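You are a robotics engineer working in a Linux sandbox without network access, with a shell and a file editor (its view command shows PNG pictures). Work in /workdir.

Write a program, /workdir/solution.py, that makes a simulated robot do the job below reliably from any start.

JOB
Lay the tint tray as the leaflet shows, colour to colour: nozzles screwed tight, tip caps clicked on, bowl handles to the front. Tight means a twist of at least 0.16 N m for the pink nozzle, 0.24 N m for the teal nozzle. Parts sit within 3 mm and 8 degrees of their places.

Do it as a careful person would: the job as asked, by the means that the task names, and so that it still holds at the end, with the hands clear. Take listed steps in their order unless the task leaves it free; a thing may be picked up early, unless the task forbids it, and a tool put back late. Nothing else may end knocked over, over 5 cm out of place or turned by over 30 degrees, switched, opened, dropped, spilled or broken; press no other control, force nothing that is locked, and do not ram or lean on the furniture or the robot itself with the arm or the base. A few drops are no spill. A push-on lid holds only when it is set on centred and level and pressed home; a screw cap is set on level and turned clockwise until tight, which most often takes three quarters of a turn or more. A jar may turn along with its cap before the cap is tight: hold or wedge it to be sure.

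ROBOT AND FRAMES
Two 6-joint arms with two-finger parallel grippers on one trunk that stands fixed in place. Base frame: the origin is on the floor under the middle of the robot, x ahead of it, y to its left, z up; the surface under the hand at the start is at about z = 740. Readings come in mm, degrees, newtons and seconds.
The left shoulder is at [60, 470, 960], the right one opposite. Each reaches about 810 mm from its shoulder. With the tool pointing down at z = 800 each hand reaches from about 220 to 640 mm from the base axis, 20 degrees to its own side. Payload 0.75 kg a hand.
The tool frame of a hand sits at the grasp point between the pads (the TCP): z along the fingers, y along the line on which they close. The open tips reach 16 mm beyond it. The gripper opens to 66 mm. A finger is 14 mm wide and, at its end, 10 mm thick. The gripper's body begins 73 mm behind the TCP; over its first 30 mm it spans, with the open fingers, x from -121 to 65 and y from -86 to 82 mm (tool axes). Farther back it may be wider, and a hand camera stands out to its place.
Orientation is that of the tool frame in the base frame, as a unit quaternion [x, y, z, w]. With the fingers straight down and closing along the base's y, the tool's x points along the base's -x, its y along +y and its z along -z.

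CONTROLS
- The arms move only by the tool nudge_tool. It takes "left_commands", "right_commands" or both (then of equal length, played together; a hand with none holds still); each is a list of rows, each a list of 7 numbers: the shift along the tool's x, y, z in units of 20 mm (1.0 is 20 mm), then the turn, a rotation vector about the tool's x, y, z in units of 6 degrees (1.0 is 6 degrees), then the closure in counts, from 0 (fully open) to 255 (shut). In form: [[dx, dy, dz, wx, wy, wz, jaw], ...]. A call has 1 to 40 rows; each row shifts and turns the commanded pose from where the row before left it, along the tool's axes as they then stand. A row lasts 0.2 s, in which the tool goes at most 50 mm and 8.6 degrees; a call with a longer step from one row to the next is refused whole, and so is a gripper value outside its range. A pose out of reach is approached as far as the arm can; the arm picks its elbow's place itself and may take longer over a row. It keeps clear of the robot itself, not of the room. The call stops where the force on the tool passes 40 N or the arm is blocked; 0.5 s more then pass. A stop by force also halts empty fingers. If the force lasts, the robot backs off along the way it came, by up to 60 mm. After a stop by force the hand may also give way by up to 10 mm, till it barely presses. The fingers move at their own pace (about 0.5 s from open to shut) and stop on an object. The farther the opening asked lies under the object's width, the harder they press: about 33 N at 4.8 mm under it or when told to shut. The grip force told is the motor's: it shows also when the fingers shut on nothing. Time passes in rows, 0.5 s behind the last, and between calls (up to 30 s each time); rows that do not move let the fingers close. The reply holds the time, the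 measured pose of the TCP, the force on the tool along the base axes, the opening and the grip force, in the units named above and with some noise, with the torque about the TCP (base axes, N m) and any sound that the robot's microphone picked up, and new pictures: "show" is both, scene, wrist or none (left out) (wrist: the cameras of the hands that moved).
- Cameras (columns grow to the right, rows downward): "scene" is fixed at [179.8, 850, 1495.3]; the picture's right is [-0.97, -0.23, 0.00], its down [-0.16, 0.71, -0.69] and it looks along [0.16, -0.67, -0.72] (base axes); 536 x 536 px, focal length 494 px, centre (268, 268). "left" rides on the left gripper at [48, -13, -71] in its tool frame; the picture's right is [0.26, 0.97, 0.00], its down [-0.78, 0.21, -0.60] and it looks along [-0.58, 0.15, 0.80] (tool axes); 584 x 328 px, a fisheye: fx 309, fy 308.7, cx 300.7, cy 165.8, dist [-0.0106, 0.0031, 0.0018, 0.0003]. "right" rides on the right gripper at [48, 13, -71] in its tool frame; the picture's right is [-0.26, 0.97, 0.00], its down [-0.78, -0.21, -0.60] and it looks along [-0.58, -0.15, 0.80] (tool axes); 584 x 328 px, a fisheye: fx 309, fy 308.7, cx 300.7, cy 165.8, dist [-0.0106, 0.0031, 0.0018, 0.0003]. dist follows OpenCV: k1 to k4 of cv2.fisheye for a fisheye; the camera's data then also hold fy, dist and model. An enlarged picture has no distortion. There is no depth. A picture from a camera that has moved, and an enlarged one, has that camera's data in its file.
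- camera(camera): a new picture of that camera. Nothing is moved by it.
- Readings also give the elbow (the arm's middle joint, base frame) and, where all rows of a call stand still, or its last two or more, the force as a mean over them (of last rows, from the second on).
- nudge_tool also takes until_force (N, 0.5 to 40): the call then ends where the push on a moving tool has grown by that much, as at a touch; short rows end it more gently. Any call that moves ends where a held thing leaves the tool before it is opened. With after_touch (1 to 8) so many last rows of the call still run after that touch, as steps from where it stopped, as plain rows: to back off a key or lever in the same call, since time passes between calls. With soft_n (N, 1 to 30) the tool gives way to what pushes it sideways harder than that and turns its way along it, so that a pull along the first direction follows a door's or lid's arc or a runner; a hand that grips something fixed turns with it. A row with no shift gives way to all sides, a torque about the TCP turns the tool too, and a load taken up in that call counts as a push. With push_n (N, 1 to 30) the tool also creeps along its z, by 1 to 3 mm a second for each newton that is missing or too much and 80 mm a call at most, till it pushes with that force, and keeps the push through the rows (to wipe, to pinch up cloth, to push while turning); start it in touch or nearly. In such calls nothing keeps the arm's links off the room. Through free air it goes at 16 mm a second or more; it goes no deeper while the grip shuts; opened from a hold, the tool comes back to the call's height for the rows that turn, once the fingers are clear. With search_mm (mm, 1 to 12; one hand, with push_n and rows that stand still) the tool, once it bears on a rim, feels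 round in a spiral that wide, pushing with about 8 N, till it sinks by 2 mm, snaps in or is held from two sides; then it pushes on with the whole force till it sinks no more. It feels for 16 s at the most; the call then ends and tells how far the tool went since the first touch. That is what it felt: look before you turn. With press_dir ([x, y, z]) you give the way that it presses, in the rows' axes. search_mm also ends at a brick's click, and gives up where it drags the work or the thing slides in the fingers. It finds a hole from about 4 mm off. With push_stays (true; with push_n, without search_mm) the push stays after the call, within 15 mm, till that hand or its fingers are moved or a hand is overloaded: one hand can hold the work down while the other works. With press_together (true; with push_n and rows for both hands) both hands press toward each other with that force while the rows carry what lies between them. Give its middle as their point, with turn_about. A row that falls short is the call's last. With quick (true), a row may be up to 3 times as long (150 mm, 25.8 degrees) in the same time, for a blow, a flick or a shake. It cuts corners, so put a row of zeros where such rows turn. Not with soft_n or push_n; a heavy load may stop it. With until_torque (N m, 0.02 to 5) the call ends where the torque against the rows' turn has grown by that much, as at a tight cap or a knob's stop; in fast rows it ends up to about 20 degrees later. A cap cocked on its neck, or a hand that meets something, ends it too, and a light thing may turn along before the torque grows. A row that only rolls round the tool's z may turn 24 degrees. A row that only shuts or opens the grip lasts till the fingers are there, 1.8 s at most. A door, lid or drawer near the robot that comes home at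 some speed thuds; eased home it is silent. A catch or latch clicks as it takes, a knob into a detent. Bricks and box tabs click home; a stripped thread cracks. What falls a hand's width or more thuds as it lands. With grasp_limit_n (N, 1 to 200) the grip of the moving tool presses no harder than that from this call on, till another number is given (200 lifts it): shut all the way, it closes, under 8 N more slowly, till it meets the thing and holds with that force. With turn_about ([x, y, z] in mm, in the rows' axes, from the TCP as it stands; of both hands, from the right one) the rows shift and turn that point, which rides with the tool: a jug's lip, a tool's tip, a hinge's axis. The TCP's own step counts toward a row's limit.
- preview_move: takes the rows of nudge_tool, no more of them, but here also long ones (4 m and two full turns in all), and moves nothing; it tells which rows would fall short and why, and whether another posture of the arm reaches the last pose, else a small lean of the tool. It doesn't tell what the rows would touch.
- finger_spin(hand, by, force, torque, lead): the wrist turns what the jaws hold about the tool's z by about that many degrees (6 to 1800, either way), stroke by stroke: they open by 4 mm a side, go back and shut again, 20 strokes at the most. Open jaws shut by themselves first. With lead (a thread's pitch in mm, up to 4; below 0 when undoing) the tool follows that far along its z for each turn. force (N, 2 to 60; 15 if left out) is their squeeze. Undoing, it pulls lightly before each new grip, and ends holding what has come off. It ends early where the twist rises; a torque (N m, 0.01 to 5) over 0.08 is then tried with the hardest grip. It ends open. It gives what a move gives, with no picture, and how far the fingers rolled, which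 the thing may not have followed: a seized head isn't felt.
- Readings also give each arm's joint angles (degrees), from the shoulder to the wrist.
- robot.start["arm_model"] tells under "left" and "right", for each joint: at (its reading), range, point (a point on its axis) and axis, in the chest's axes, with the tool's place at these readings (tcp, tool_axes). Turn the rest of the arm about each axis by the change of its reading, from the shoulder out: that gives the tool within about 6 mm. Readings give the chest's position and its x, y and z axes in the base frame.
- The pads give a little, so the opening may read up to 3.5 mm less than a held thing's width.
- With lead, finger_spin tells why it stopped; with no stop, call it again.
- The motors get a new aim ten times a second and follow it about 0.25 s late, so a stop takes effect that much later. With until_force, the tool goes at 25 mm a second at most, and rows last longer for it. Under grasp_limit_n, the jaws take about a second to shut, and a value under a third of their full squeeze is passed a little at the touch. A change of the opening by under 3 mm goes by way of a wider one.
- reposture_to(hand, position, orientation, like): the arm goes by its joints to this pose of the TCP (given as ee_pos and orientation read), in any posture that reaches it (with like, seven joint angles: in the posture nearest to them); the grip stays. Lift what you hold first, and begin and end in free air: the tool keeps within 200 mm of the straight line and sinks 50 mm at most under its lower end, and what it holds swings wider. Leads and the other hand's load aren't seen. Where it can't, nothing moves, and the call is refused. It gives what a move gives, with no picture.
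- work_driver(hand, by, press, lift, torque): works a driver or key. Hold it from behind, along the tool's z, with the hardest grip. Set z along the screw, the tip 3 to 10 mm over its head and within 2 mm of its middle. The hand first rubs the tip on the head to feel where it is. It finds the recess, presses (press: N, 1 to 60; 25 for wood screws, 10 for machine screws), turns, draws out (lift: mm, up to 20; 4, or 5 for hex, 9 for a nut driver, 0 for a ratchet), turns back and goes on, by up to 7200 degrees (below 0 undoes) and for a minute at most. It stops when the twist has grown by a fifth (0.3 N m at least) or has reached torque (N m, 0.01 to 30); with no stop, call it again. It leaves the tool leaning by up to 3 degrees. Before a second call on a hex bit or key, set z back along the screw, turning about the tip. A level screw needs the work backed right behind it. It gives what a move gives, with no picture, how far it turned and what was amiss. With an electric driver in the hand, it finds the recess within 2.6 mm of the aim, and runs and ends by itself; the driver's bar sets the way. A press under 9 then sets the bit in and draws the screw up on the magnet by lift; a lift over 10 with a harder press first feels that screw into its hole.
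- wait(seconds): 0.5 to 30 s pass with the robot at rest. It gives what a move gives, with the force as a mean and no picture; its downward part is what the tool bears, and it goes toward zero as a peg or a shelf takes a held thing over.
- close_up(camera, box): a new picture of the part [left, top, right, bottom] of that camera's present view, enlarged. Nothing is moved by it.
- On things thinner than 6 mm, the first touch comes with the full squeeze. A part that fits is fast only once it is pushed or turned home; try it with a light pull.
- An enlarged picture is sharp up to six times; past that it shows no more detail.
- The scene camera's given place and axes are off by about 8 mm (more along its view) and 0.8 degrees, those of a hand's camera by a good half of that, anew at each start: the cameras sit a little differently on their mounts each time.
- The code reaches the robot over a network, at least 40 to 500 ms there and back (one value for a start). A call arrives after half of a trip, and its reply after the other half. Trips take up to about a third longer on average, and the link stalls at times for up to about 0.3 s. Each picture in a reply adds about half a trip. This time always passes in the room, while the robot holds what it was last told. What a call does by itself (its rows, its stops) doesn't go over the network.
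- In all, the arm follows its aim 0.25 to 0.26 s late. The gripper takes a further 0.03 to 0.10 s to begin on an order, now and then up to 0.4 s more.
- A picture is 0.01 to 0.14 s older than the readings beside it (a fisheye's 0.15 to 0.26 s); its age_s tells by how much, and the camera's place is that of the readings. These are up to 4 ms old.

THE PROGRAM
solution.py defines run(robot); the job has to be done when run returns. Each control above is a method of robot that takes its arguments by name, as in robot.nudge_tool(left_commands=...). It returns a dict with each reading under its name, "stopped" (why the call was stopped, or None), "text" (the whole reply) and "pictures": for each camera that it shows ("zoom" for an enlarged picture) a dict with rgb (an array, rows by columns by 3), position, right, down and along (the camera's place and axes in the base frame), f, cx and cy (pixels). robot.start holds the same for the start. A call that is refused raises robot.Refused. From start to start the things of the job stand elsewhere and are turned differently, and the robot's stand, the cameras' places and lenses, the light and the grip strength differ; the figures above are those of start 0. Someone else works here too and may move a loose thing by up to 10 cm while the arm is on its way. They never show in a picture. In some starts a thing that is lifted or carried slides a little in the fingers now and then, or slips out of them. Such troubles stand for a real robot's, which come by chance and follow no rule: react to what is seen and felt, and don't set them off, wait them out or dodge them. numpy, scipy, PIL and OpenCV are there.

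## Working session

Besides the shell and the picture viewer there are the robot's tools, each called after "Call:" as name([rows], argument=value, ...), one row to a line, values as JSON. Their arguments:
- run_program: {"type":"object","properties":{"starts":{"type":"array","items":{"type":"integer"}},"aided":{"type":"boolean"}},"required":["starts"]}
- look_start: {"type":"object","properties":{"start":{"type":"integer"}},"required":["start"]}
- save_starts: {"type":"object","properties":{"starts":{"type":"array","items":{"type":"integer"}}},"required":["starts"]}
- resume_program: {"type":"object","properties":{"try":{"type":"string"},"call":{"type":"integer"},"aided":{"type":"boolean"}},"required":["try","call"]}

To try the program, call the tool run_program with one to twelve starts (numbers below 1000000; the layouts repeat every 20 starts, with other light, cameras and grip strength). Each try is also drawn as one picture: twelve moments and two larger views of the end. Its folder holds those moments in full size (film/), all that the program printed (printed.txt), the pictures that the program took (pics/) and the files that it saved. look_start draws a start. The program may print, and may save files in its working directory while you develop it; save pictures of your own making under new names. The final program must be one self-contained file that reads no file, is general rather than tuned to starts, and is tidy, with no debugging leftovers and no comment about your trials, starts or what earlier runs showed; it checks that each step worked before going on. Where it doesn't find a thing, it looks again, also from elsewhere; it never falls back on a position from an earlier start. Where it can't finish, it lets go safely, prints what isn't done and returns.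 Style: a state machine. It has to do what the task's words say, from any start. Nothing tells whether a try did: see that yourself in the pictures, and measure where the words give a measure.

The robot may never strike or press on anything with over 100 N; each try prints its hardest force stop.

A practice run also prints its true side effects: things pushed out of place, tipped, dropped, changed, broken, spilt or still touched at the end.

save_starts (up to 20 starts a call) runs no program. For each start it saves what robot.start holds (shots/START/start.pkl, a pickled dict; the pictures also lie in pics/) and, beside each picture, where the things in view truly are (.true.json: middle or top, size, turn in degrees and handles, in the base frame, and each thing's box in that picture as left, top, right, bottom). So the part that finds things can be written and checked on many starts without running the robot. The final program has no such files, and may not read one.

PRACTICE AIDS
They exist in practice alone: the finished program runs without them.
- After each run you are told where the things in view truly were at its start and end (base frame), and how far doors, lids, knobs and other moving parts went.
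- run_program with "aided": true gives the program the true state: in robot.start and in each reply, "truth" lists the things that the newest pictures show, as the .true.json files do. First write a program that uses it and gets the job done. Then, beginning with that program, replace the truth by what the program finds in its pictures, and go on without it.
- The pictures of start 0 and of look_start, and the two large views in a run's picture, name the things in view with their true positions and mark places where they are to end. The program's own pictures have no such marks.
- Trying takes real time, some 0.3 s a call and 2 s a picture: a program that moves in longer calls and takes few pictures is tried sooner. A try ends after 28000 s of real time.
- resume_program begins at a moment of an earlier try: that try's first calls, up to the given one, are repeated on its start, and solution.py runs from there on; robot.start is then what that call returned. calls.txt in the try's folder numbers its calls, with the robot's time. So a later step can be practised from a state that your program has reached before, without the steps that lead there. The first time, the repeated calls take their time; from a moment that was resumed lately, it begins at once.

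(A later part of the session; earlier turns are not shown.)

```bash
cd /workdir && cat src/f_plan.py src/g_arm.py
```

```text
# ---------------------------------------------------------------- planning


def strain(q):
    """How ill a posture suits fine work: a stretched elbow, a straight wrist, a joint near its end."""
    room = np.minimum(q - JOINT_LOW, JOINT_HIGH - q)
    return float((np.maximum(0, 1 - room / [10, 8, 25, 40, 25, 15]) ** 2) @ [1, 1, 1.5, 1, 1.5, 1] + abs(q[3]) / 200)


def opening(grip):
    return min(OPEN, grip.width + 16.0)


def reach_cost(space, pose, gap, lift):
    """The cost of coming to this pose along the fingers and of leaving it upward; None where that can't be done."""
    postures = [posture(space.side, pose)]
    if postures[0] is None:
        return None
    postures += [posture(space.side, other) for other in (pose @ shift(z=-BACK_OFF), shift(z=lift) @ pose)]
    if any(q is None or np.abs(q - postures[0]).max() > 45 for q in postures):
        return None
    cost = max(strain(q) for q in postures)
    for q, wanted in zip(postures, (8.0, 15.0, 15.0)):
        clear = space.clearance(q, gap)
        if clear < 0:
            return None
        cost += max(0.0, 1 - clear / wanted) ** 2
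    return cost


class Station:
    """A pose that a part has or may be given, and the holds that reach it there.

    A hold is (arm, grip, angle); `holds` gives each one's cost and the spin that the part then gets.
    """

    def __init__(self, room, part, pose, spins=(0,), socketed=False, arms=None, grips=None):
        self.pose, self.socketed, self.holds = pose, socketed, {}
        self.base = (room.base_of(part) if socketed else room.tray).pose
        self.lift = (part.kind.sink if socketed else 10.0) + 22.0
        for arm in arms or room.arms:
            space = room.space(arm, without=[part] + ([room.base_of(part)] if part.kind in (NOZZLE, CAP) and socketed else []), alone=True)
            for grip in grips or part.kind.grips:
                costs = {}
                for angle in {(angle + spin) % 360 for angle in grip.angles for spin in spins}:
                    tool = pose @ turn(z=angle) @ grip.pose
                    cost = reach_cost(space, tool, opening(grip), self.lift)
                    if cost is not None:
                        costs[angle] = cost + (2.0 * tool[2, 1]) ** 2
                for angle in grip.angles:
                    ways = [(costs[(angle + spin) % 360], spin) for spin in spins if (angle + spin) % 360 in costs]
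                    if ways:
                        self.holds[arm, grip, angle] = min(ways)


class Leg:
    """One carrying of a part, with one hold, from station to station."""

    def __init__(self, start, end, hold):
        self.start, self.end = start, end
        self.arm, self.grip, self.angle = hold
        cost, self.spin = end.holds[hold]
        self.cost = 1.5 + self.grip.cost + start.holds[hold][0] + cost


def best_leg(start, end, barred=()):
    legs = [Leg(start, end, hold) for hold in start.holds if hold in end.holds and hold not in barred]
    return min(legs, key=lambda leg: leg.cost, default=None)


def free_spots(room, part, arms):
    """Poses in which the part could be put down for a moment, the handiest for these arms first."""
    tray, found, chosen = room.tray.pose, [], []
    near = cKDTree(np.concatenate([thing.points()[:, :2] for thing in room.things() if thing is not part]))
    rest = part.kind.rests[-1 if part.kind is BRUSH else 0]
    for x, y, yaw in itertools.product(range(-110, 230, 15), range(-330, 460, 15), range(0, 360, 45) if part.kind in (TUBE, BRUSH, BOWL) else (0,)):
        pose = tray @ shift(x, y, FLOOR if abs(x) < 100 and abs(y) < 165 else 0.0) @ turn(z=yaw) @ rest
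        points = carry(pose, part.skin[::11])[:, :2]
        gap = near.query(points)[0].min()
        if gap > 8 and (points > room.corner + 25).all():
            far = [norm(points.mean(axis=0) - SHOULDER[arm.side][:2]) for arm in arms]
            found.append((max(np.abs(np.subtract(far, 430)).max(), 60) - 3 * min(gap, 40), pose))
    for _, pose in sorted(found, key=lambda spot: spot[0]):
        middle = carry(pose, part.middle)
        if all(norm(middle - carry(other, part.middle)) > 50 or norm(pose[:3, :3] - other[:3, :3]) > 0.5 for other in chosen):
            chosen.append(pose)
            yield pose


def plan_carrying(room, part, barred=()):
    """The legs of the cheapest way to bring the part to its place, with regrips where one hold won't do."""
    kind, seat = part.kind, room.seat_of(part)
    here = Station(room, part, part.pose, socketed=part.seated)
    goal = Station(room, part, seat, kind.spins, socketed=True)
    unturned = Station(room, part, seat, ALL_ROUND, socketed=True) if kind in (TUBE, BRUSH) else None

    @functools.lru_cache(maxsize=None)
    def turning(spin):
        return best_leg(Station(room, part, seat @ turn(z=spin), socketed=True), goal)

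    def finish(start, barred=()):
        ways = [[best_leg(start, goal, barred)]]
        if unturned and not start.socketed:
            legs = [Leg(start, unturned, hold) for hold in start.holds if hold in unturned.holds and hold not in barred]
            ways += [[leg, turning(leg.spin % 180)] for leg in sorted(legs, key=lambda leg: leg.cost)[:3]]
        return [way for way in ways if all(way)]

    def cost(way):
        return sum(leg.cost for leg in way) + (0 if way[-1].end is goal else 20)

    ways = finish(here, barred)
    if here.holds and goal.holds and not part.seated:
        arms = {min(station.holds, key=station.holds.get)[0] for station in (here, goal)}
        for count, pose in enumerate(itertools.islice(free_spots(room, part, arms), 48)):
            if ways and min(map(cost, ways)) < 6.0 + count / 2:
                break
            spot = Station(room, part, pose, ALL_ROUND if kind in (BOTTLE, NOZZLE, CAP) else (0,))
            first = best_leg(here, spot, barred)
            if first:
                ways += [[first] + way for way in finish(spot) + [[]]]
    return min(ways, key=cost, default=None)




SCREWING_GAP = 46.0
WEDGE_TILT = 9.5
WEDGE_TURN = 40


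def screwing_pose(nozzle, grip, angle, tilt=0.0, way=0.0):
    """The tool's pose on the nozzle, turned clockwise by `angle`, the bottle tilted in its well toward `way`."""
    well = shift(*nozzle.pose[:3, 3]) @ shift(z=11 - NOZZLE_SEAT) @ turn(z=way)
    return well @ turn(y=tilt) @ turn(z=-way - angle) @ shift(z=NOZZLE_SEAT - 11) @ grip.pose


def plan_screwing(room, nozzle):
    """The arm, its grip, the angles of its longest easy stroke, and the angle and way at which it can wedge the bottle."""
    strokes = []
    for arm in room.arms:
        space = room.space(arm, without=[nozzle, room.base_of(nozzle)], alone=True)
        for grip in NOZZLE.grips:
            postures = [posture(arm.side, screwing_pose(nozzle, grip, angle)) for angle in range(0, 360, 10)]
            postures = [q if q is not None and space.clearance(q, SCREWING_GAP) > 3 else None for q in postures] * 2
            for first in range(36):
                worst = 0.0
                for count, q in enumerate(postures[first:first + 27]):
                    if q is None or count and np.abs(q - postures[first + count - 1]).max() > 22:
                        break
                    worst = max(worst, strain(q))
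                    if count >= 3:
                        strokes.append((12 / count + 2 * worst + grip.cost, arm, grip, space, range(10 * first, 10 * (first + count) + 1, 10)))
    for _, arm, grip, space, angles in sorted(strokes, key=lambda stroke: stroke[0])[:150]:
        wedges = []
        for angle in angles[:max(1, len(angles) - WEDGE_TURN // 10)]:
            closing = heading(screwing_pose(nozzle, grip, angle + 15)[:3, 1])
            for way in (closing, closing + 180):
                postures = [posture(arm.side, screwing_pose(nozzle, grip, angle + more, tilt, way))
                            for more in (0, WEDGE_TURN) for tilt in (WEDGE_TILT, WEDGE_TILT + 3)]
                if all(q is not None and space.clearance(q, grip.width) > 3 for q in postures):
                    wedges.append((max(map(strain, postures)) + 0.3 * np.cos(np.radians(way)), angle, way))
        if wedges and reach_cost(space, screwing_pose(nozzle, grip, angles[0]), SCREWING_GAP, 10.0) is not None:
            return arm, grip, angles, min(wedges)[1:]
    return None
# ---------------------------------------------------------------- ways through the room

CRUISE = TABLE + 135.0


class Trouble(Exception):
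    """A step did not work out as it should."""


def stride(a, b):
    """How far apart two poses of the tool are; a degree counts as 5 mm."""
    way = step_of(invert(a) @ b)
    return max(norm(way[:3]), 5.0 * norm(way[3:]))


def joint_line(side, a, b):
    count = int(max(np.abs(b - a) * [9, 10, 8, 5, 5, 5]) / 16) + 1
    return [a + (b - a) * (i + 1) / count for i in range(count)]


def tool_line(side, a, b):
    """The postures along the straight line between two poses; None if one is out of reach."""
    count = int(stride(a, b) / 12) + 1
    path = [backward(side, blend(a, b, i / count)) for i in range(count + 1)]
    if any(q is None or (q < JOINT_LOW - 1.5).any() or (q > JOINT_HIGH + 1.5).any() for q in path):
        return None
    return path[1:] if np.abs(np.diff(path, axis=0)).max() < 20 else None


def paced(side, path, pace):
    """Postures one row apart along a path, setting off and arriving gently."""
    poses = [forward(side, q) for q in path]
    run = np.cumsum([0.0] + [stride(a, b) + 1e-6 for a, b in zip(poses, poses[1:])])
    marks = [0.0]
    while marks[-1] < run[-1]:
        marks.append(marks[-1] + min(pace, 6 + 0.7 * marks[-1], 4 + 0.4 * (run[-1] - marks[-1])))
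    return list(np.stack([np.interp(marks[1:], run, column) for column in np.transpose(path)], axis=1))


class Router:
    """Finds one arm's way: up from between the things, over them, and down again."""

    def __init__(self, room, arm):
        self.side, self.space, self.load = arm.side, room.space(arm), arm.load
        self.gap = arm.gap if arm.load else arm.opening
        self.solids = arm.load and Solids(arm.load.pieces, [0.0] * len(arm.load.pieces), arm.load.grip)
        self.points = np.concatenate([one.points for one in (hand_solids(arm.side, OPEN), self.solids) if one])
        self.level = arm.load is not None and arm.load.kind is BOTTLE and arm.load.pose[2, 2] > 0.9

    def lowest(self, q):
        pose = forward(self.side, q)
        return (self.points @ pose[2, :3]).min() + pose[2, 3]

    def clearance(self, q):
        return self.space.clearance(q, self.gap, self.solids)

    def passes(self, path, margin, height=0.0):
        path = path[len(path) // 2::-1] + path[len(path) // 2 + 1:]
        if self.level and any((forward(self.side, q) @ self.load.grip)[2, 2] < 0.93 for q in path):
            return False
        return all(self.lowest(q) >= height for q in path) and all(self.clearance(q) >= margin for q in path)

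    def climb(self, q):
        pose, rise = forward(self.side, q), CRUISE - self.lowest(q)
        inward = unit(np.r_[(SHOULDER[self.side] - pose[:3, 3])[:2], 0.0])
        margin, best = min(self.clearance(q), 12.0) - 1.0, [q]
        for slant in (0 * inward, 0.4 * inward, -0.7 * pose[:3, 2], inward, -0.5 * inward, 2 * inward):
            way = UP + slant * [1, 1, 0]
            for share in (1.0, 0.6, 0.3) if rise > 2 else ():
                path = tool_line(self.side, pose, shift(*way * rise * share) @ pose)
                if path and self.lowest(path[-1]) > self.lowest(best[-1]) + 5 and self.passes(path, margin):
                    best = [q] + path
        return best

    def stopovers(self, a, b):
        """Postures high over the table by way of which the arm may get from a to b."""
        chance, poses = np.random.default_rng(0), [forward(self.side, q) for q in (a, b)]
        for count in range(1500):
            place = blend(*poses, chance.random())[:3, 3] + (chance.normal(size=3) + [0, 0, 0.5]) * min(30 + count, 150)
            turned = turn(z=chance.uniform(-180, 180)) @ poses[count % 2] if count % 3 else blend(*poses, chance.random())
            q = posture(self.side, frame(turned[:3, :3], place))
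            if q is not None:
                yield q

    def cruise(self, a, b):
        margin = min(self.clearance(a), self.clearance(b), 22.0) - 1.0
        height = min(self.lowest(a), self.lowest(b), CRUISE) - 12.0

        def link(a, b):
            lines = (joint_line(self.side, a, b), tool_line(self.side, forward(self.side, a), forward(self.side, b)))
            return next(([a] + line for line in lines if line and self.passes(line, margin, height)), None)

        direct = link(a, b)
        if direct:
            return [direct]
        outs, ins = [], []
        for via in itertools.islice((q for q in self.stopovers(a, b) if self.passes([q], margin, height)), 120):
            out, back = link(a, via), link(via, b)
            if out and back:
                return [out, back]
            pairs = [(out, other) for other in ins[-4:] if out] + [(other, back) for other in outs[-4:] if back]
            for first, last in pairs:
                middle = link(first[-1], last[0])
                if middle:
                    return [first, middle, last]
            outs, ins = outs + [out] * bool(out), ins + [back] * bool(back)
        raise Trouble("the %s arm finds no free way" % self.side)

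    def way(self, start, goal):
        up, down = self.climb(start), self.climb(goal)[::-1]
        return [path for path in [up] + self.cruise(up[-1], down[0]) + [down] if len(path) > 1]


# ---------------------------------------------------------------- the arms

#                   waist, shoulder, elbow, forearm, wrist, roll
EFFORT = np.array([0.3, 0.6, 0.42, 0.2, 0.2, 0.1])
TRIM_LIMIT = np.array([0.15, 0.5, 0.4, 0.25, 0.3, 0.2])
STIFFNESS = np.radians([160.0, 250.0, 400.0, 100.0, 100.0, 22.0])
STRETCHED = 50.0


def usual_lag(side, q):
    """How far from its command friction and weight leave each joint: when it came rising, and when falling."""
    _, wrist, pose = links(side, q)
    reach = norm((wrist + 100 * pose[:3, 2] - SHOULDER[side])[:2]) / 500
    return np.array([[-0.16, 0.68 * reach - 0.38, 0.0, -0.12, -0.15, -0.12], [0.16, 2.45 * reach, 0.75, 0.12, 0.28, 0.12]])


def weighting(axis, across, along):
    """Scales a miss of the tool by its tolerances across and along an axis."""
    lengthwise, weight = np.outer(axis, axis), np.eye(6) * 0.8
    weight[:3, :3] = (np.eye(3) - lengthwise) / across + lengthwise / along
    return weight


class Arm:
    """One arm. Poses and joint angles are true ones: the readings plus the calibrated offsets.

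    Friction lets a joint rest anywhere in a band round its command. The edges of that band, the
    usual lags plus a `trim` felt on the way, are added to the commands in advance.
    """

    def __init__(self, robot, side, room):
        self.robot, self.side, self.room = robot, side, room
        self.lens = View(robot.start["pictures"][side])
        self.offset = np.zeros(6)
        self.trim = np.zeros((2, 6))
        self.sightings = []
        self.opening = OPEN
        self.load = None
        self.read(robot.start)
        self.given_mount = self.mount = invert(self.reading) @ self.lens.given
        self.command = self.reading
        self.home = self.q

    def read(self, reply):
        side, way = self.side, 1 if self.side == "left" else -1
        self.reading = frame(Rotation.from_quat(reply[side + "_orientation"]).as_matrix(), reply[side + "_ee_pos"])
        self.joints = np.delete(reply[side + "_joint angles"], 2) * [-way, 1, 1, way, 1, way]
        self.gap = reply[side + "_finger_gap"]
        self.force, self.torque = np.array(reply[side + "_contact_force"]), np.array(reply[side + "_ft_torque"])
        self.words = reply["text"]
        self._stands_at(self.reading)

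    def _stands_at(self, reading):
        """Takes the joint angles that best suit both their own coarse readings and that of the tool's pose."""
        rough, weight = forward(self.side, self.joints), np.array([12.0] * 3 + [16.0] * 3)
        miss = np.r_[reading[:3, 3] - rough[:3, 3], turn_of(reading @ invert(rough))]
        rows = np.r_[jacobian(self.side, self.joints) * weight[:, None], np.eye(6) * 15.0]
        self.angles = self.joints + np.linalg.lstsq(rows, np.r_[miss * weight, np.zeros(6)], rcond=None)[0]
        if self.load:
            self.load.pose = self.pose @ self.load.grip

    @property
    def q(self):
        return self.angles + self.offset

    @property
    def pose(self):
        return forward(self.side, self.q)

    @property
    def aimed(self):
        aimed = backward(self.side, self.command)
        return self.aim(self.q, 0.0) if aimed is None else aimed

    def aim(self, q, push):
        """The command for resting at q, leaning into each joint's friction by `push` (-1 to 1)."""
        rising, falling = usual_lag(self.side, q) + self.trim
        return q - self.offset - (rising + falling) / 2 + (falling - rising) / 2 * push

    def pressure(self, force):
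        """What to add to the command for the tool to press with this force."""
        return jacobian(self.side, self.q)[:3].T @ np.degrees(force) / 1000 / STIFFNESS

    def take_over(self):
        """Gives the arm a command that is known exactly, where it stands."""
        self.command = forward(self.side, self.aim(self.q, 0.0))
        place, turned = self.command[:3, 3], Rotation.from_matrix(self.command[:3, :3]).as_quat()
        with contextlib.suppress(self.robot.Refused):
            self.read(self.robot.reposture_to(hand=self.side, position=place.tolist(), orientation=turned.tolist()))

    def _play(self, goals, options):
        """Plays rows through these commanded poses; returns why they were stopped, if they were.

        The robot takes a row to 0.1 mm and 0.01 degrees.
        """
        rows, poses, pose = [], [], self.command
        jaw = int(round(np.clip(255 * (1 - self.opening / OPEN), 0, 255)))
        for goal in goals:
            count = int(stride(pose, goal) / 42) + 1
            for target in [blend(pose, goal, (i + 1) / count) for i in range(count)]:
                way = step_of(invert(pose) @ target)
                way = np.r_[way[:3].round(1), way[3:].round(2)]
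                rows.append(np.r_[way[:3] / 20, way[3:] / 6].tolist() + [jaw])
                pose = pose @ step(way)
                poses.append(pose)
        for first in range(0, len(rows), 40):
            reply = self.robot.nudge_tool(**{self.side + "_commands": rows[first:first + 40]}, **options)
            self.command = poses[first:first + 40][-1]
            self.read(reply)
            if reply["stopped"]:
                return reply["stopped"]
        return None

    def send(self, goals, **options):
        """As _play. A stretched arm takes its own friction for a large force, so it may go on after a stop."""
        for _ in range(4):
            stopped = self._play(goals, options)
            if not stopped:
                return
            self.take_over()
            if self.q[2] > STRETCHED:
                break
            goals = goals[int(np.argmin([stride(self.command, goal) for goal in goals])):]
        raise Trouble("the %s arm was stopped: %s" % (self.side, stopped))

    def drive(self, aims):
        self.send([forward(self.side, aim) for aim in aims])

    def set_fingers(self, opening, **options):
        self.opening = opening
        self.send([self.command] * 3, **options)

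    def relax(self):
        """Takes the command back to where the tool presses on nothing."""
        self.trim *= 0.0
        self.drive([self.aim(self.q, 0.0)] * 2)

    def aims_along(self, path, extra):
        self.trim *= 0.0
        middle, aims = self.aim(self.q, 0.0), []
        push = np.clip((self.aimed - extra - middle) / (self.aim(self.q, 1.0) - middle), -1, 1)
        for q, change in zip(path, np.diff(np.r_[[self.q], path], axis=0)):
            push = np.clip(push + change / 0.12, -1, 1)
            aims.append(self.aim(q, push) + extra)
        return aims + [aims[-1]] * 2

    def follow(self, path, extra=0.0):
        """Moves through the postures in `path`, one row each; `extra` is added to the commands."""
        self.drive(self.aims_along(path, extra))

    def travel(self, goal):
        """Goes to this posture, keeping clear of everything."""
        paths = Router(self.room, self).way(self.q, goal)
        self.follow([q for path in paths for q in paced(self.side, path, 38.0)])

    def slide(self, goal, pace=15.0, extra=0.0):
        """Goes to this pose along a straight line."""
        path = tool_line(self.side, self.pose, goal)
        if path is None:
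            raise Trouble("the %s arm can't reach along its line" % self.side)
        self.follow(paced(self.side, [self.q] + path, pace), extra)

    def miss(self, goal, point):
        return np.r_[carry(goal, point) - carry(self.pose, point), turn_of(goal @ invert(self.pose))]

    def correct(self, goal, point, weight):
        """One step toward the goal, by the joints with little friction and those that need not turn round."""
        before, aimed, miss = self.q, self.aimed, weight @ self.miss(goal, point)
        slope = jacobian(self.side, before)
        slope[:3] += np.cross(np.radians(slope[3:]).T, self.pose[:3, :3] @ point).T
        slack = np.zeros(6)
        for _ in range(3):
            effort = np.diag(EFFORT + 2.5 * slack) / max(1.0, norm(miss) / 6)
            change = np.linalg.lstsq(np.r_[weight @ slope, effort], np.r_[miss, np.zeros(6)], rcond=None)[0]
            slack = np.maximum(slack, np.sign(change) * (self.aim(before, np.sign(change)) - aimed))
        way = np.sign(change) * (np.abs(change) * np.linalg.norm(weight @ slope, axis=0) > 0.2)
        self.drive([np.where(way == 0, aimed, self.aim(before + change, way))] * 2)
        self.trim += 0.3 * (self.q - before - change) * [way > 0, way < 0]
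        self.trim = np.clip(self.trim, -TRIM_LIMIT, TRIM_LIMIT)
        DEV['it'] = DEV.get('it', 0) + 1

    def settle(self, goal, point=(0, 0, 0), axis=UP, across=0.7, along=2.0, tries=8):
        """Works the tool's `point` onto its place at the pose `goal`; returns by how much it still misses."""
        weight = weighting(axis, across, along)
        for _ in range(tries):
            miss = self.miss(goal, point)
            if norm((weight @ miss)[:3]) < 1.0 and norm(miss[3:]) < 1.5:
                break
            self.correct(goal, point, weight)
        return self.miss(goal, point)[:3]

    def steer(self, goal, point=(0, 0, 0), pace=8.0, across=1.2, give=6.0):
        """Goes toward this pose in short, corrected steps, or till it trails them by `give`; returns the way left."""
        start = self.pose
        way = carry(goal, point) - carry(start, point)
        count, axis = int(norm(way) / pace) + 1, unit(way)
        for i in range(count):
            target = blend(start, goal, (i + 1) / count)
            for _ in range(3):
                self.correct(target, point, weighting(axis, across, 2.0))
                miss = self.miss(target, point)[:3]
                bearing = miss @ axis > 1.5 and axis[2] < -0.9 and self.force[2] > 16.0
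                if bearing or norm(np.cross(miss, axis)) < across and miss @ axis < give:
                    break
            if bearing or miss @ axis > give:
                break
        return float(self.miss(goal, point)[:3] @ axis)

    def push(self, force, seconds=2.0):
        """Lets the robot feel its way along this force till it presses with it; returns its report."""
        way = self.command[:3, :3].T @ unit(force)
        self._play([self.command] * int(seconds * 5), {"push_n": norm(force), "press_dir": way.tolist()})
        report = self.words
        note('pushed', self.force, self.pose[:3, 3])
        self.take_over()
        note('taken', self.force, self.pose[:3, 3])
        return report

    def twist(self, path, extra, torque):
        """As follow, but only till the torque against it has grown by so much; tells whether it has."""
        stopped = self._play([forward(self.side, aim) for aim in self.aims_along(path, extra)], {"until_torque": torque})
        if stopped:
            self.take_over()
        return bool(stopped) and "torque" in stopped

    def camera_at(self, pose):
        """The hand camera's plain view as it would stand at this pose of the tool."""
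        self.lens.pose = pose @ self.mount
        return self.lens

    def look(self, points=None, span=120.0):
        """An undistorted picture around these points, at least `span` wide there, or of all that the camera sees."""
        lens = self.camera_at(self.pose)
        box = [0, 0, int(lens.size[0]), int(lens.size[1])] if points is None else lens.box_around(points, span)
        view = View(self.robot.close_up(camera=self.side, box=box)["pictures"]["zoom"])
        self._stands_at(view.given @ invert(self.given_mount))
        view.pose = self.pose @ self.mount
        view.fingers = patches(view, self.pose, hand_shape(self.side, self.gap)[:2], 1.5 * view.scale_at(self.pose[:3, 3]))
        return view
```

```bash
cd /workdir && cat src/h_sight.py src/i_find.py src/j_skills.py
```

```text
# ---------------------------------------------------------------- looking at things

TRAY_CORNERS = np.array([[x, y, z] for x in (-82, 92) for y in (-150, 150) for z in (FLOOR, 40)])


class Sight:
    """Measures where things are, with the hand cameras."""

    def __init__(self, room):
        self.room = room

    def blockers(self, view, subject):
        """All else that the view shows, as patches."""
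        others = [thing for thing in self.room.things() if thing is not subject]
        return sum((patches(view, thing.pose, thing.pieces, view.scale_at(thing.centre())) for thing in others), view.fingers)

    def freedom(self, thing, off):
        """The axes in which a thing may be out of its believed pose by about `off`, and how far in each."""
        if thing.grip is not None:
            tool = thing.pose @ invert(thing.grip)
            return tool @ shift(4, 0, 10), [off, 0.5, off, 1.5 * off, 2.5 * off, off]
        spin = 0.0 if thing.kind in ROUND else 2.0 * off
        if thing.seated:
            return thing.pose, [off, off, off / 2, off / 2, off / 2, 2 * spin]
        level = shift(*thing.centre()) @ turn(z=heading(thing.pose[:3, 2]))
        if abs(thing.pose[2, 2]) < 0.7:
            return level, [off, off, 1.5 * off if thing.kind is BRUSH else 1.2, {TUBE: 8.0, BRUSH: 3.0}.get(thing.kind, 0.0), 1.5, 2.0 * off]
        return level, [off, off, 1.0, 0.5, 0.5, spin / 4 if thing is self.room.tray else spin]

    def fit(self, thing, views, off=2.5):
        about, spread = self.freedom(thing, off)
        first = float(np.clip(2.0 * off * max(view.scale_at(thing.centre()) for view in views), 8, 36))
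        reaches = np.geomspace(first, 3.0, 5).round().tolist() + [3.0]
        return Fit(views, thing.pieces, thing.pose, spread, about, [self.blockers(view, thing) for view in views], reaches)

    def refit(self, thing, views, off=2.5):
        """Moves the thing's believed pose onto what the views show; returns the fit, or None if it isn't there."""
        fit = self.fit(thing, views, off)
        if fit.count < 10 or fit.support < 0.4:
            return None
        if thing.grip is not None:
            thing.grip = thing.grip @ invert(thing.pose) @ fit.pose
        self.room.move(thing, fit.pose)
        return fit

    def check_grip(self, part, view):
        """Tells whether the part is still in the fingers, and follows it where it has slid in them."""
        loose = self.fit(part, [view], 2.5)
        slid = norm(carry(loose.pose, part.middle) - part.centre()) > 2.5 or angle_between(loose.pose[:3, 2], part.pose[:3, 2]) > 5
        return self.refit(part, [view], 2.5 if slid else 0.25) is not None

    def viewpoints(self, arm, target, distances, leans, aside=0.0):
        """Free postures from which the arm's camera has the target in sight, clear of its fingers."""
        router = Router(self.room, arm)
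        ray = unit(arm.mount[:3, :3] @ [aside, -0.15, 1.0])
        for distance, lean, yaw in itertools.product(distances, leans, range(0, 360, 20)):
            pose = pointing((0, 0, 0), yaw, lean)
            pose[:3, 3] = target - pose[:3, :3] @ (arm.mount[:3, 3] + ray * distance)
            q = posture(arm.side, pose)
            sight_line = np.linspace(carry(pose, arm.mount[:3, 3]), target, 12)[:8]
            if q is not None and strain(q) < 1.5 and router.passes([q], 25.0, CRUISE) and router.space.off_furniture(sight_line).min() > 25:
                yield q

    def sight_tray(self, arm):
        """Looks at the tray and keeps its pose as the hand camera sees it; tells whether it was seen well."""
        tray = self.room.tray
        view = arm.look(carry(tray.pose, TRAY_CORNERS))
        rough = find_tray(view, tray.pose[:3, 3], 70)
        if rough is None:
            return False
        rough = match_roughly(view, rough, tray.pieces, 30)
        fit = Fit([view], tray.pieces, rough, [30, 30, 30, 10, 10, 10], about=view.pose, reaches=(14, 10, 7, 4, 3, 3))
        if fit.support < 0.5 or fit.count < 120:
            return False
        doubt = np.linalg.inv(fit.information[:6, :6] + 1e-6 * np.eye(6)) + np.diag([0.3] * 3 + [0.06] * 3) ** 2
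        arm.sightings.append((arm.angles, invert(view.pose) @ fit.pose, np.linalg.cholesky(np.linalg.inv(doubt)).T))
        return True

    def calibrate(self):
        """Fits the joints' offsets, the cameras' mounts and the tray's pose to all sightings of the tray."""
        arms, guess = self.room.arms, self.room.tray.pose
        spread = np.r_[np.tile([3, 2, 2, 5, 3, 4, 4, 4, 4, 0.3, 0.3, 0.3], len(arms)), 30, 30, 10]

        def tray_at(x):
            return shift(*guess[:2, 3] + x[-3:-1], TABLE) @ turn(z=heading(guess[:3, 0]) + x[-1])

        def misses(x):
            found = [x / spread]
            for k, arm in enumerate(arms):
                mount = arm.given_mount @ step(x[12 * k + 6:12 * k + 12])
                for angles, seen, weight in arm.sightings:
                    camera = forward(arm.side, angles + x[12 * k:12 * k + 6]) @ mount
                    found.append(weight @ step_of(invert(camera) @ tray_at(x) @ invert(seen)))
            return np.concatenate(found)

        x = least_squares(misses, np.zeros(len(spread)), loss="soft_l1", f_scale=2.0, x_scale=spread).x
        for k, arm in enumerate(arms):
            arm.offset = x[12 * k:12 * k + 6]
            arm.mount = arm.given_mount @ step(x[12 * k + 6:12 * k + 12])
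        self.room.tray.pose = tray_at(x)


def spread_out(items, count, key):
    """So many of the items, as unlike each other as may be."""
    keys, chosen = np.array([key(item) for item in items]), [0]
    while len(chosen) < min(count, len(items)):
        chosen.append(int(cdist(keys, keys[chosen]).min(axis=1).argmax()))
    return [items[k] for k in chosen] if items else []


# ---------------------------------------------------------------- finding things


def find_tray(view, near, reach):
    """The tray's rough pose within `reach` of a place, from the pattern of its sockets; None if it isn't seen."""
    marks, colours = [], []
    for x, y, outer, _, _, top in SOCKETS.values():
        for colour in (PINK, TEAL):
            rim = ring(outer - 3, top - 5, x, y * colour)[::2 if outer > 20 else 8]
            middle = ring(outer - 22, FLOOR, x, y * colour)[::4] if outer > 30 else rim[:0]
            marks, colours = marks + [rim, middle], colours + [colour] * len(rim) + [-colour] * len(middle)
    tint = np.pad(cv2.GaussianBlur(view.tint, (0, 0), 4.0 * view.scale_at(near))[1:-1, 1:-1], 1)
    places = near + np.array(list(itertools.product(range(-reach, reach, 6), range(-reach, reach, 6), [0.0])))
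    found = []
    for yaw in range(-30, 31, 5):
        merit = sample(tint, view.project(places[:, None] + carry(turn(z=yaw), np.concatenate(marks)))) @ colours
        found.append((merit.max(), yaw, merit.argmax()))
    merit, yaw, k = max(found)
    return shift(*places[k]) @ turn(z=yaw) if merit > 25 else None


def find_corner(views, tray):
    """The table's near right corner: the first long, straight edges before the tray and to its right."""
    corner = []
    for axis, offsets, stretch in ((0, np.arange(-104.0, -260, -1), (-340, -130)), (1, np.arange(-300.0, -520, -1), (-100, 200))):
        points = np.tile(tray[:3, 3], (len(offsets), 60, 1))
        points[..., axis] += offsets[:, None]
        points[..., 1 - axis] += np.linspace(*stretch, 60)
        slopes = []
        for view in views:
            pixels = view.project(points)
            colour = np.log(sample(view.rgb, pixels) + 15.0)
            slopes.append(np.linalg.norm(gaussian_filter1d(colour, 3.0, axis=0, order=1), axis=2) * view.inside(pixels, 12.0))
        strength = np.minimum(np.percentile(np.sort(slopes, axis=0)[-2], 25, axis=1), 0.03)
        strength = gaussian_filter1d(strength, 4.0)
        peaks = (strength[1:-1] > strength[:-2]) & (strength[1:-1] >= strength[2:]) & (strength[1:-1] > 0.5 * strength.max())
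        if not peaks.any():
            return None
        corner.append(tray[axis, 3] + offsets[1 + peaks.argmax()])
    return np.array(corner)


def paint(view, loops):
    """A mask of the picture's size with these convex outlines filled in turn, each with its value."""
    mask = np.zeros(view.tint.shape, np.uint8)
    for pixels, value in loops:
        cv2.fillConvexPoly(mask, cv2.convexHull((np.clip(pixels - 0.5, -2000, 2000) * 8).astype(np.int32)), value, shift=3)
    return mask


def coloured_pixels(view, pose, pieces):
    """The columns and rows in which a thing would show its colour."""
    to_camera = invert(view.pose) @ pose
    clouds = [(carry(to_camera, piece.points), int(piece.colour in (PINK, TEAL))) for piece in pieces]
    clouds.sort(key=lambda cloud: -norm(cloud[0].mean(axis=0)))
    found = cv2.findNonZero(paint(view, [(view.pixels(points), value) for points, value in clouds]))
    return np.zeros((0, 2), int) if found is None else found[:, 0]


class Blobs:
    """The patches of one colour in a view that none of the known things accounts for."""

    def __init__(self, view, colour, known):
        self.view = view
        grow = np.ones((int(2.5 * view.scale_at(view.on_level(view.size / 2, TABLE)[0])) * 2 + 1,) * 2, np.uint8)
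        taken = np.zeros(view.tint.shape, np.uint8)
        for patch in known:
            whole, *rims = [paint(view, [(pixels, 1)]) for _, pixels in patch.loops]
            taken |= whole & ~np.all(rims, axis=0) if rims else whole
        self.free = cv2.dilate(taken, grow) == 0
        _, self.labels, stats, self.middles = cv2.connectedComponentsWithStats(view.mask(colour) * self.free)
        self.areas = stats[:, cv2.CC_STAT_AREA]

    def likeness(self, pixels):
        """How well these pixels coincide with the blobs that they meet, from 0 to 1; None if few are in sight."""
        columns, rows = pixels[self.view.inside(pixels, 1.0)].T
        labels = self.labels[rows, columns][self.free[rows, columns]]
        if len(labels) < max(25, 0.45 * len(pixels)):
            return None
        shared = np.bincount(labels, minlength=len(self.areas))[1:]
        met = shared > 0.15 * np.minimum(self.areas[1:], len(labels))
        return shared[met].sum() / (len(labels) + (self.areas[1:] - shared)[met].sum())

    def guesses(self, part, room):
        """Poses in which the part would explain one of the blobs."""
        view, coloured = self.view, np.concatenate([piece.points for piece in part.pieces if piece.colour == part.colour])
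        middle = (coloured.min(axis=0) + coloured.max(axis=0)) / 2
        for label, rest in itertools.product(np.flatnonzero(self.areas[1:] > 40) + 1, part.kind.rests):
            pose = shift(z=room.ground(view.on_level(self.middles[label], TABLE + 10)[0])) @ rest
            height = carry(pose, middle)[2]
            place = view.on_level(self.middles[label], height)[0]
            if not room.on_table(place):
                continue
            outline = view.on_level(np.argwhere(self.labels == label)[::5, ::-1], height)[:, :2]
            lengthwise, found = heading(np.linalg.eigh(np.cov(outline.T))[1][:, 1]), []
            for yaw in range(0, 360, 360 if part.kind in ROUND and abs(rest[2, 2]) > 0.99 else 15):
                guess = shift(*place) @ turn(z=lengthwise + yaw) @ shift(*-carry(pose, middle)) @ pose
                pixels = coloured_pixels(view, guess, part.pieces)
                if not 0.45 < len(pixels) / self.areas[label] < 2.6:
                    break
                centre = pixels.mean(axis=0)
                likeness = self.likeness(pixels + np.round(self.middles[label] - centre).astype(int))
                found.append((likeness or 0.0, shift(*place - view.on_level(centre, height)[0]) @ guess))
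            yield from [pose for likeness, pose in sorted(found, key=lambda guess: -guess[0])[:2] if likeness > 0.5]


class Finder:
    """Finds parts wherever they stand or lie, by their colours in several views."""

    def __init__(self, room, sight):
        self.room, self.sight = room, sight

    def votes(self, part, poses, blobs):
        """The likeness in each view that has the part in sight, by view."""
        found = {}
        for k, (pose, some) in enumerate(zip(poses, blobs)):
            local = carry(invert(some.view.pose) @ pose, part.middle)
            if local[2] > 60 and some.view.inside(some.view.pixels(local), 12.0):
                found[k] = some.likeness(coloured_pixels(some.view, pose, part.pieces))
        return {k: vote for k, vote in found.items() if vote is not None}

    def best_pose(self, part, blobs):
        """How surely the part is seen, from 0 to 1, and where."""
        guesses = [(self.votes(part, [pose] * len(blobs), blobs), pose) for some in blobs for pose in some.guesses(part, self.room)]
        tried, found = [], [(0.0, None)]
        for votes, pose in sorted(guesses, key=lambda guess: -sum(vote ** 2 - 0.1 for vote in guess[0].values())):
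            ends = carry(pose, part.skin[[0, -1]] * ([0, 0, 1] if part.kind in ROUND else 1))
            if len(tried) == 5 or not votes or any(np.abs(ends - other).max() < 7 for other in tried):
                continue
            tried.append(ends)
            chosen = sorted(votes, key=votes.get)[-4:]
            part.pose = pose
            fit = self.sight.fit(part, [blobs[k].view for k in chosen], 4.0)
            part.pose = None
            poses = [fit.seen_in(chosen.index(k)) if k in chosen else fit.pose for k in range(len(blobs))]
            votes = sorted(self.votes(part, poses, blobs).values(), reverse=True)
            merit = 0.4 * np.mean((votes + [0.3, 0.3])[:2]) + 0.25 * np.mean(votes or [0.0]) + 0.35 * fit.support
            found.append((merit + 0.04 * (fit.pose[2, 2] > 0.9), fit.pose))
            note('    cand', part.name, np.array(votes), 'sup %.2f' % fit.support, carry(fit.pose, part.middle), fit.pose[:3, 2])
        return max(found, key=lambda guess: guess[0])

    def find(self, views):
        """Gives a pose to each part that lacks one and is seen in these views."""
        for wanted in (0.82, 0.72, 0.64):
            for colour in (PINK, TEAL):
                blobs = None
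                for part in reversed(self.room.parts):
                    if part.pose is None and part.colour == colour:
                        blobs = blobs or [Blobs(view, colour, self.sight.blockers(view, None)) for view in views]
                        merit, pose = self.best_pose(part, blobs)
                        note('  find', part.name, wanted, merit)
                        if merit > wanted:
                            part.pose, blobs = pose, None
# ---------------------------------------------------------------- handling the parts

HOPS = ((0, 0), (1, 0), (-1, 0), (0, 1), (0, -1), (2, 0), (1, 1), (1, -1), (-1, 1), (-1, -1))
THREAD = 720.0
PITCH = 3.0
TIGHT = {PINK: 0.16, TEAL: 0.24}


class Hands:
    """The skills: each one checks its own work and raises Trouble where it did not work out."""

    def __init__(self, room, sight):
        self.room, self.sight = room, sight

    def park(self, arm):
        if np.abs(arm.q - arm.home).max() > 6:
            arm.travel(arm.home)

    def go(self, arm, pose):
        q = backward(arm.side, pose)
        if q is None or (q < JOINT_LOW - 1.5).any() or (q > JOINT_HIGH + 1.5).any():
            raise Trouble("the %s arm can't reach there" % arm.side)
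        for other in self.room.arms:
            if other is not arm:
                self.park(other)
        arm.travel(q)

    def reach_for(self, arm, part, tool, gap):
        """Brings the open fingers round the part, to the pose that `tool` gives for where the part is seen."""
        planned = part.centre()

        def aim_anew(off):
            if not self.sight.refit(part, [arm.look(part.points())], off):
                raise Trouble("the %s is not where it was" % part.name)
            if norm(part.centre() - planned) > 10:
                raise Trouble("the %s has moved" % part.name)

        arm.opening = gap
        self.go(arm, tool() @ shift(z=-BACK_OFF))
        aim_anew(3.0)
        arm.steer(tool() @ shift(z=-8), pace=14, across=2.0)
        aim_anew(1.5)
        arm.steer(tool())
        note('miss', arm.settle(tool(), along=1.2), DEV.pop('it', 0))

    def close_on(self, arm, part, grip, force):
        arm.set_fingers(0.0, grasp_limit_n=force)
        note('gap', arm.gap)
        if not max(grip.width - 5, 0.6) < arm.gap < grip.width + 4:
            raise Trouble("the fingers did not close on the %s" % part.name)

    def withdraw(self, arm, gap):
        arm.relax()
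        arm.set_fingers(gap)
        if arm.load:
            arm.load.grip = arm.load = None
        arm.steer(arm.pose @ shift(z=-BACK_OFF), pace=16, across=2.5)

    def pick(self, part, leg):
        arm, grip = leg.arm, leg.grip

        def tool():
            return part.pose @ turn(z=leg.angle) @ grip.pose

        self.reach_for(arm, part, tool, opening(grip))
        self.close_on(arm, part, grip, part.kind.force)
        part.grip = invert(arm.pose) @ part.pose
        part.grip[1, 3] -= (invert(arm.pose) @ tool())[1, 3]
        arm.load, part.seated = part, False
        arm.steer(shift(z=leg.start.lift) @ arm.pose, pace=16, across=2.0)
        if not self.sight.check_grip(part, arm.look(part.points())):
            raise Trouble("the %s is not in the hand" % part.name)

    def place(self, part, leg):
        """Carries the held part to the leg's end, sets it down there and lets go."""
        arm, kind, tray = leg.arm, part.kind, self.room.tray
        base = self.room.base_of(part) if leg.end.socketed else tray
        place = invert(leg.end.base) @ leg.end.pose @ turn(z=leg.spin)
        sink, aside = kind.sink if leg.end.socketed else 0.0, np.zeros(3)

        def tool(height):
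            return shift(*aside) @ base.pose @ shift(z=height) @ place @ invert(part.grip)

        def hover(height, off):
            view = arm.look(np.r_[part.points(), part.points(base.pose @ place)], 220.0)
            if not self.sight.check_grip(part, view):
                raise Trouble("the %s is not in the hand" % part.name)
            self.sight.refit(tray, [view], off)
            if base is not tray:
                self.sight.refit(base, [view], 0.5)
            arm.steer(tool(height), part.grip[:3, 3], pace=12)
            note('miss', arm.settle(tool(height), part.grip[:3, 3], across=off / 2), DEV.pop('it', 0))

        self.go(arm, tool(leg.end.lift))
        hover(sink + 10.0, 2.5)
        ray = unit((part.pose[:3, 3] - (arm.pose @ arm.mount)[:3, 3]) * [1, 1, 0])
        for ahead, left in HOPS:
            aside = ray * (kind.bias + ahead * kind.play) + np.cross(UP, ray) * left * kind.play
            hover(sink + 4.0, 1.0)
            height = self.lower(arm, tool, sink)
            note('HOP', ahead, left, 'height', height)
            if height < max(sink - 5.0, 4.0):
                break
            arm.relax()
            arm.slide(tool(sink + 7.0))
        else:
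            raise Trouble("the %s does not go into its place" % part.name)
        if kind is CAP and sink:
            note('press', "click" in arm.push(-UP * 20.0, 3.0), -arm.miss(tool(0.0), part.grip[:3, 3])[2])
        self.withdraw(arm, opening(leg.grip))
        part.pose, part.seated = base.pose @ shift(z=height * (kind is NOZZLE)) @ place, leg.end.socketed
        view = arm.look(part.points(), 220.0)
        self.sight.refit(tray, [view], 1.5)
        if not self.sight.refit(part, [view], 1.0):
            raise Trouble("the %s did not stay where it was put" % part.name)

    def lower(self, arm, tool, sink):
        """Lets the held part down till it bears on something; returns how high over its place that is."""
        foot = arm.load.grip[:3, 3]
        if sink and arm.steer(tool(sink - 5.0), foot, pace=3.0, across=0.9, give=3.5) < 3.0 and sink > 16:
            arm.steer(tool(3.0), foot, pace=6.0, across=2.5, give=4.5)
        arm.push(-UP * 3.0)
        return -arm.miss(tool(0.0), foot)[2]

    def screw(self, nozzle):
        """Screws the nozzle down stroke by stroke, then tight, with the bottle tilted so that it wedges in its well."""
        plan = plan_screwing(self.room, nozzle)
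        if plan is None:
            raise Trouble("no hand can turn the %s" % nozzle.name)
        arm, grip, angles, (wedge_angle, way) = plan
        note('SCREW', arm.side, NOZZLE.grips.index(grip), angles, wedge_angle, way)
        seat = self.room.seat_of(nozzle)[2, 3]

        def path(*stops):
            poses = [screwing_pose(nozzle, grip, *stop) for stop in stops]
            return [backward(arm.side, pose) for pose in poses]

        def regrip(start, end):
            arm.relax()
            arm.set_fingers(SCREWING_GAP)
            arm.follow(path(*[(angle,) for angle in np.linspace(start, end, int(abs(end - start) / 8) + 2)]))
            arm.settle(screwing_pose(nozzle, grip, end), across=1.0, along=1.5)
            self.close_on(arm, nozzle, grip, 200.0)

        self.reach_for(arm, nozzle, lambda: screwing_pose(nozzle, grip, angles[0]), SCREWING_GAP)
        self.close_on(arm, nozzle, grip, 200.0)
        span = angles[-1] - angles[0]
        count = int(1.05 * THREAD / span) + 1
        for stroke in range(count):
            nozzle.pose[2, 3] = max(seat, nozzle.pose[2, 3] - PITCH * span / 360)
            arm.follow(path(*[(angle,) for angle in np.linspace(angles[0], angles[-1], span // 7 + 1)]), arm.pressure(-UP * 8.0))
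            dev_log(arm, nozzle, 'stroke')
            regrip(angles[-1], angles[0] if stroke < count - 1 else wedge_angle)
        firm = 0
        for _ in range(8):
            extra = arm.pressure(carry(turn(z=way), [5.0, 0.0, -12.0]))
            arm.follow(path(*[(wedge_angle, tilt, way) for tilt in np.linspace(1, WEDGE_TILT, 8)]), extra)
            dev_log(arm, nozzle, 'wedged')
            before = arm.pose
            stops = [(wedge_angle + more, WEDGE_TILT, way) for more in range(2, WEDGE_TURN + 1, 2)]
            stopped = arm.twist(path(*stops), extra, TIGHT[nozzle.colour] + 0.08)
            went = norm(turn_of(arm.pose @ invert(before)))
            dev_log(arm, nozzle, 'twisted', stopped, went)
            arm.follow(path(*[(wedge_angle + went, tilt, way) for tilt in np.linspace(WEDGE_TILT, 0, 6)]), arm.pressure(-UP * 5.0))
            firm = firm + 1 if stopped else 0
            if firm >= 2:
                break
            regrip(wedge_angle + went, wedge_angle)
        self.withdraw(arm, SCREWING_GAP)
        view = arm.look(nozzle.points(), 220.0)
        self.sight.refit(self.room.tray, [view], 2.5)
        self.sight.refit(self.room.base_of(nozzle), [view], 1.0)
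        self.sight.refit(nozzle, [view], 1.0)
        note('screwed', firm, nozzle.pose[2, 3] - self.room.seat_of(nozzle)[2, 3])
```

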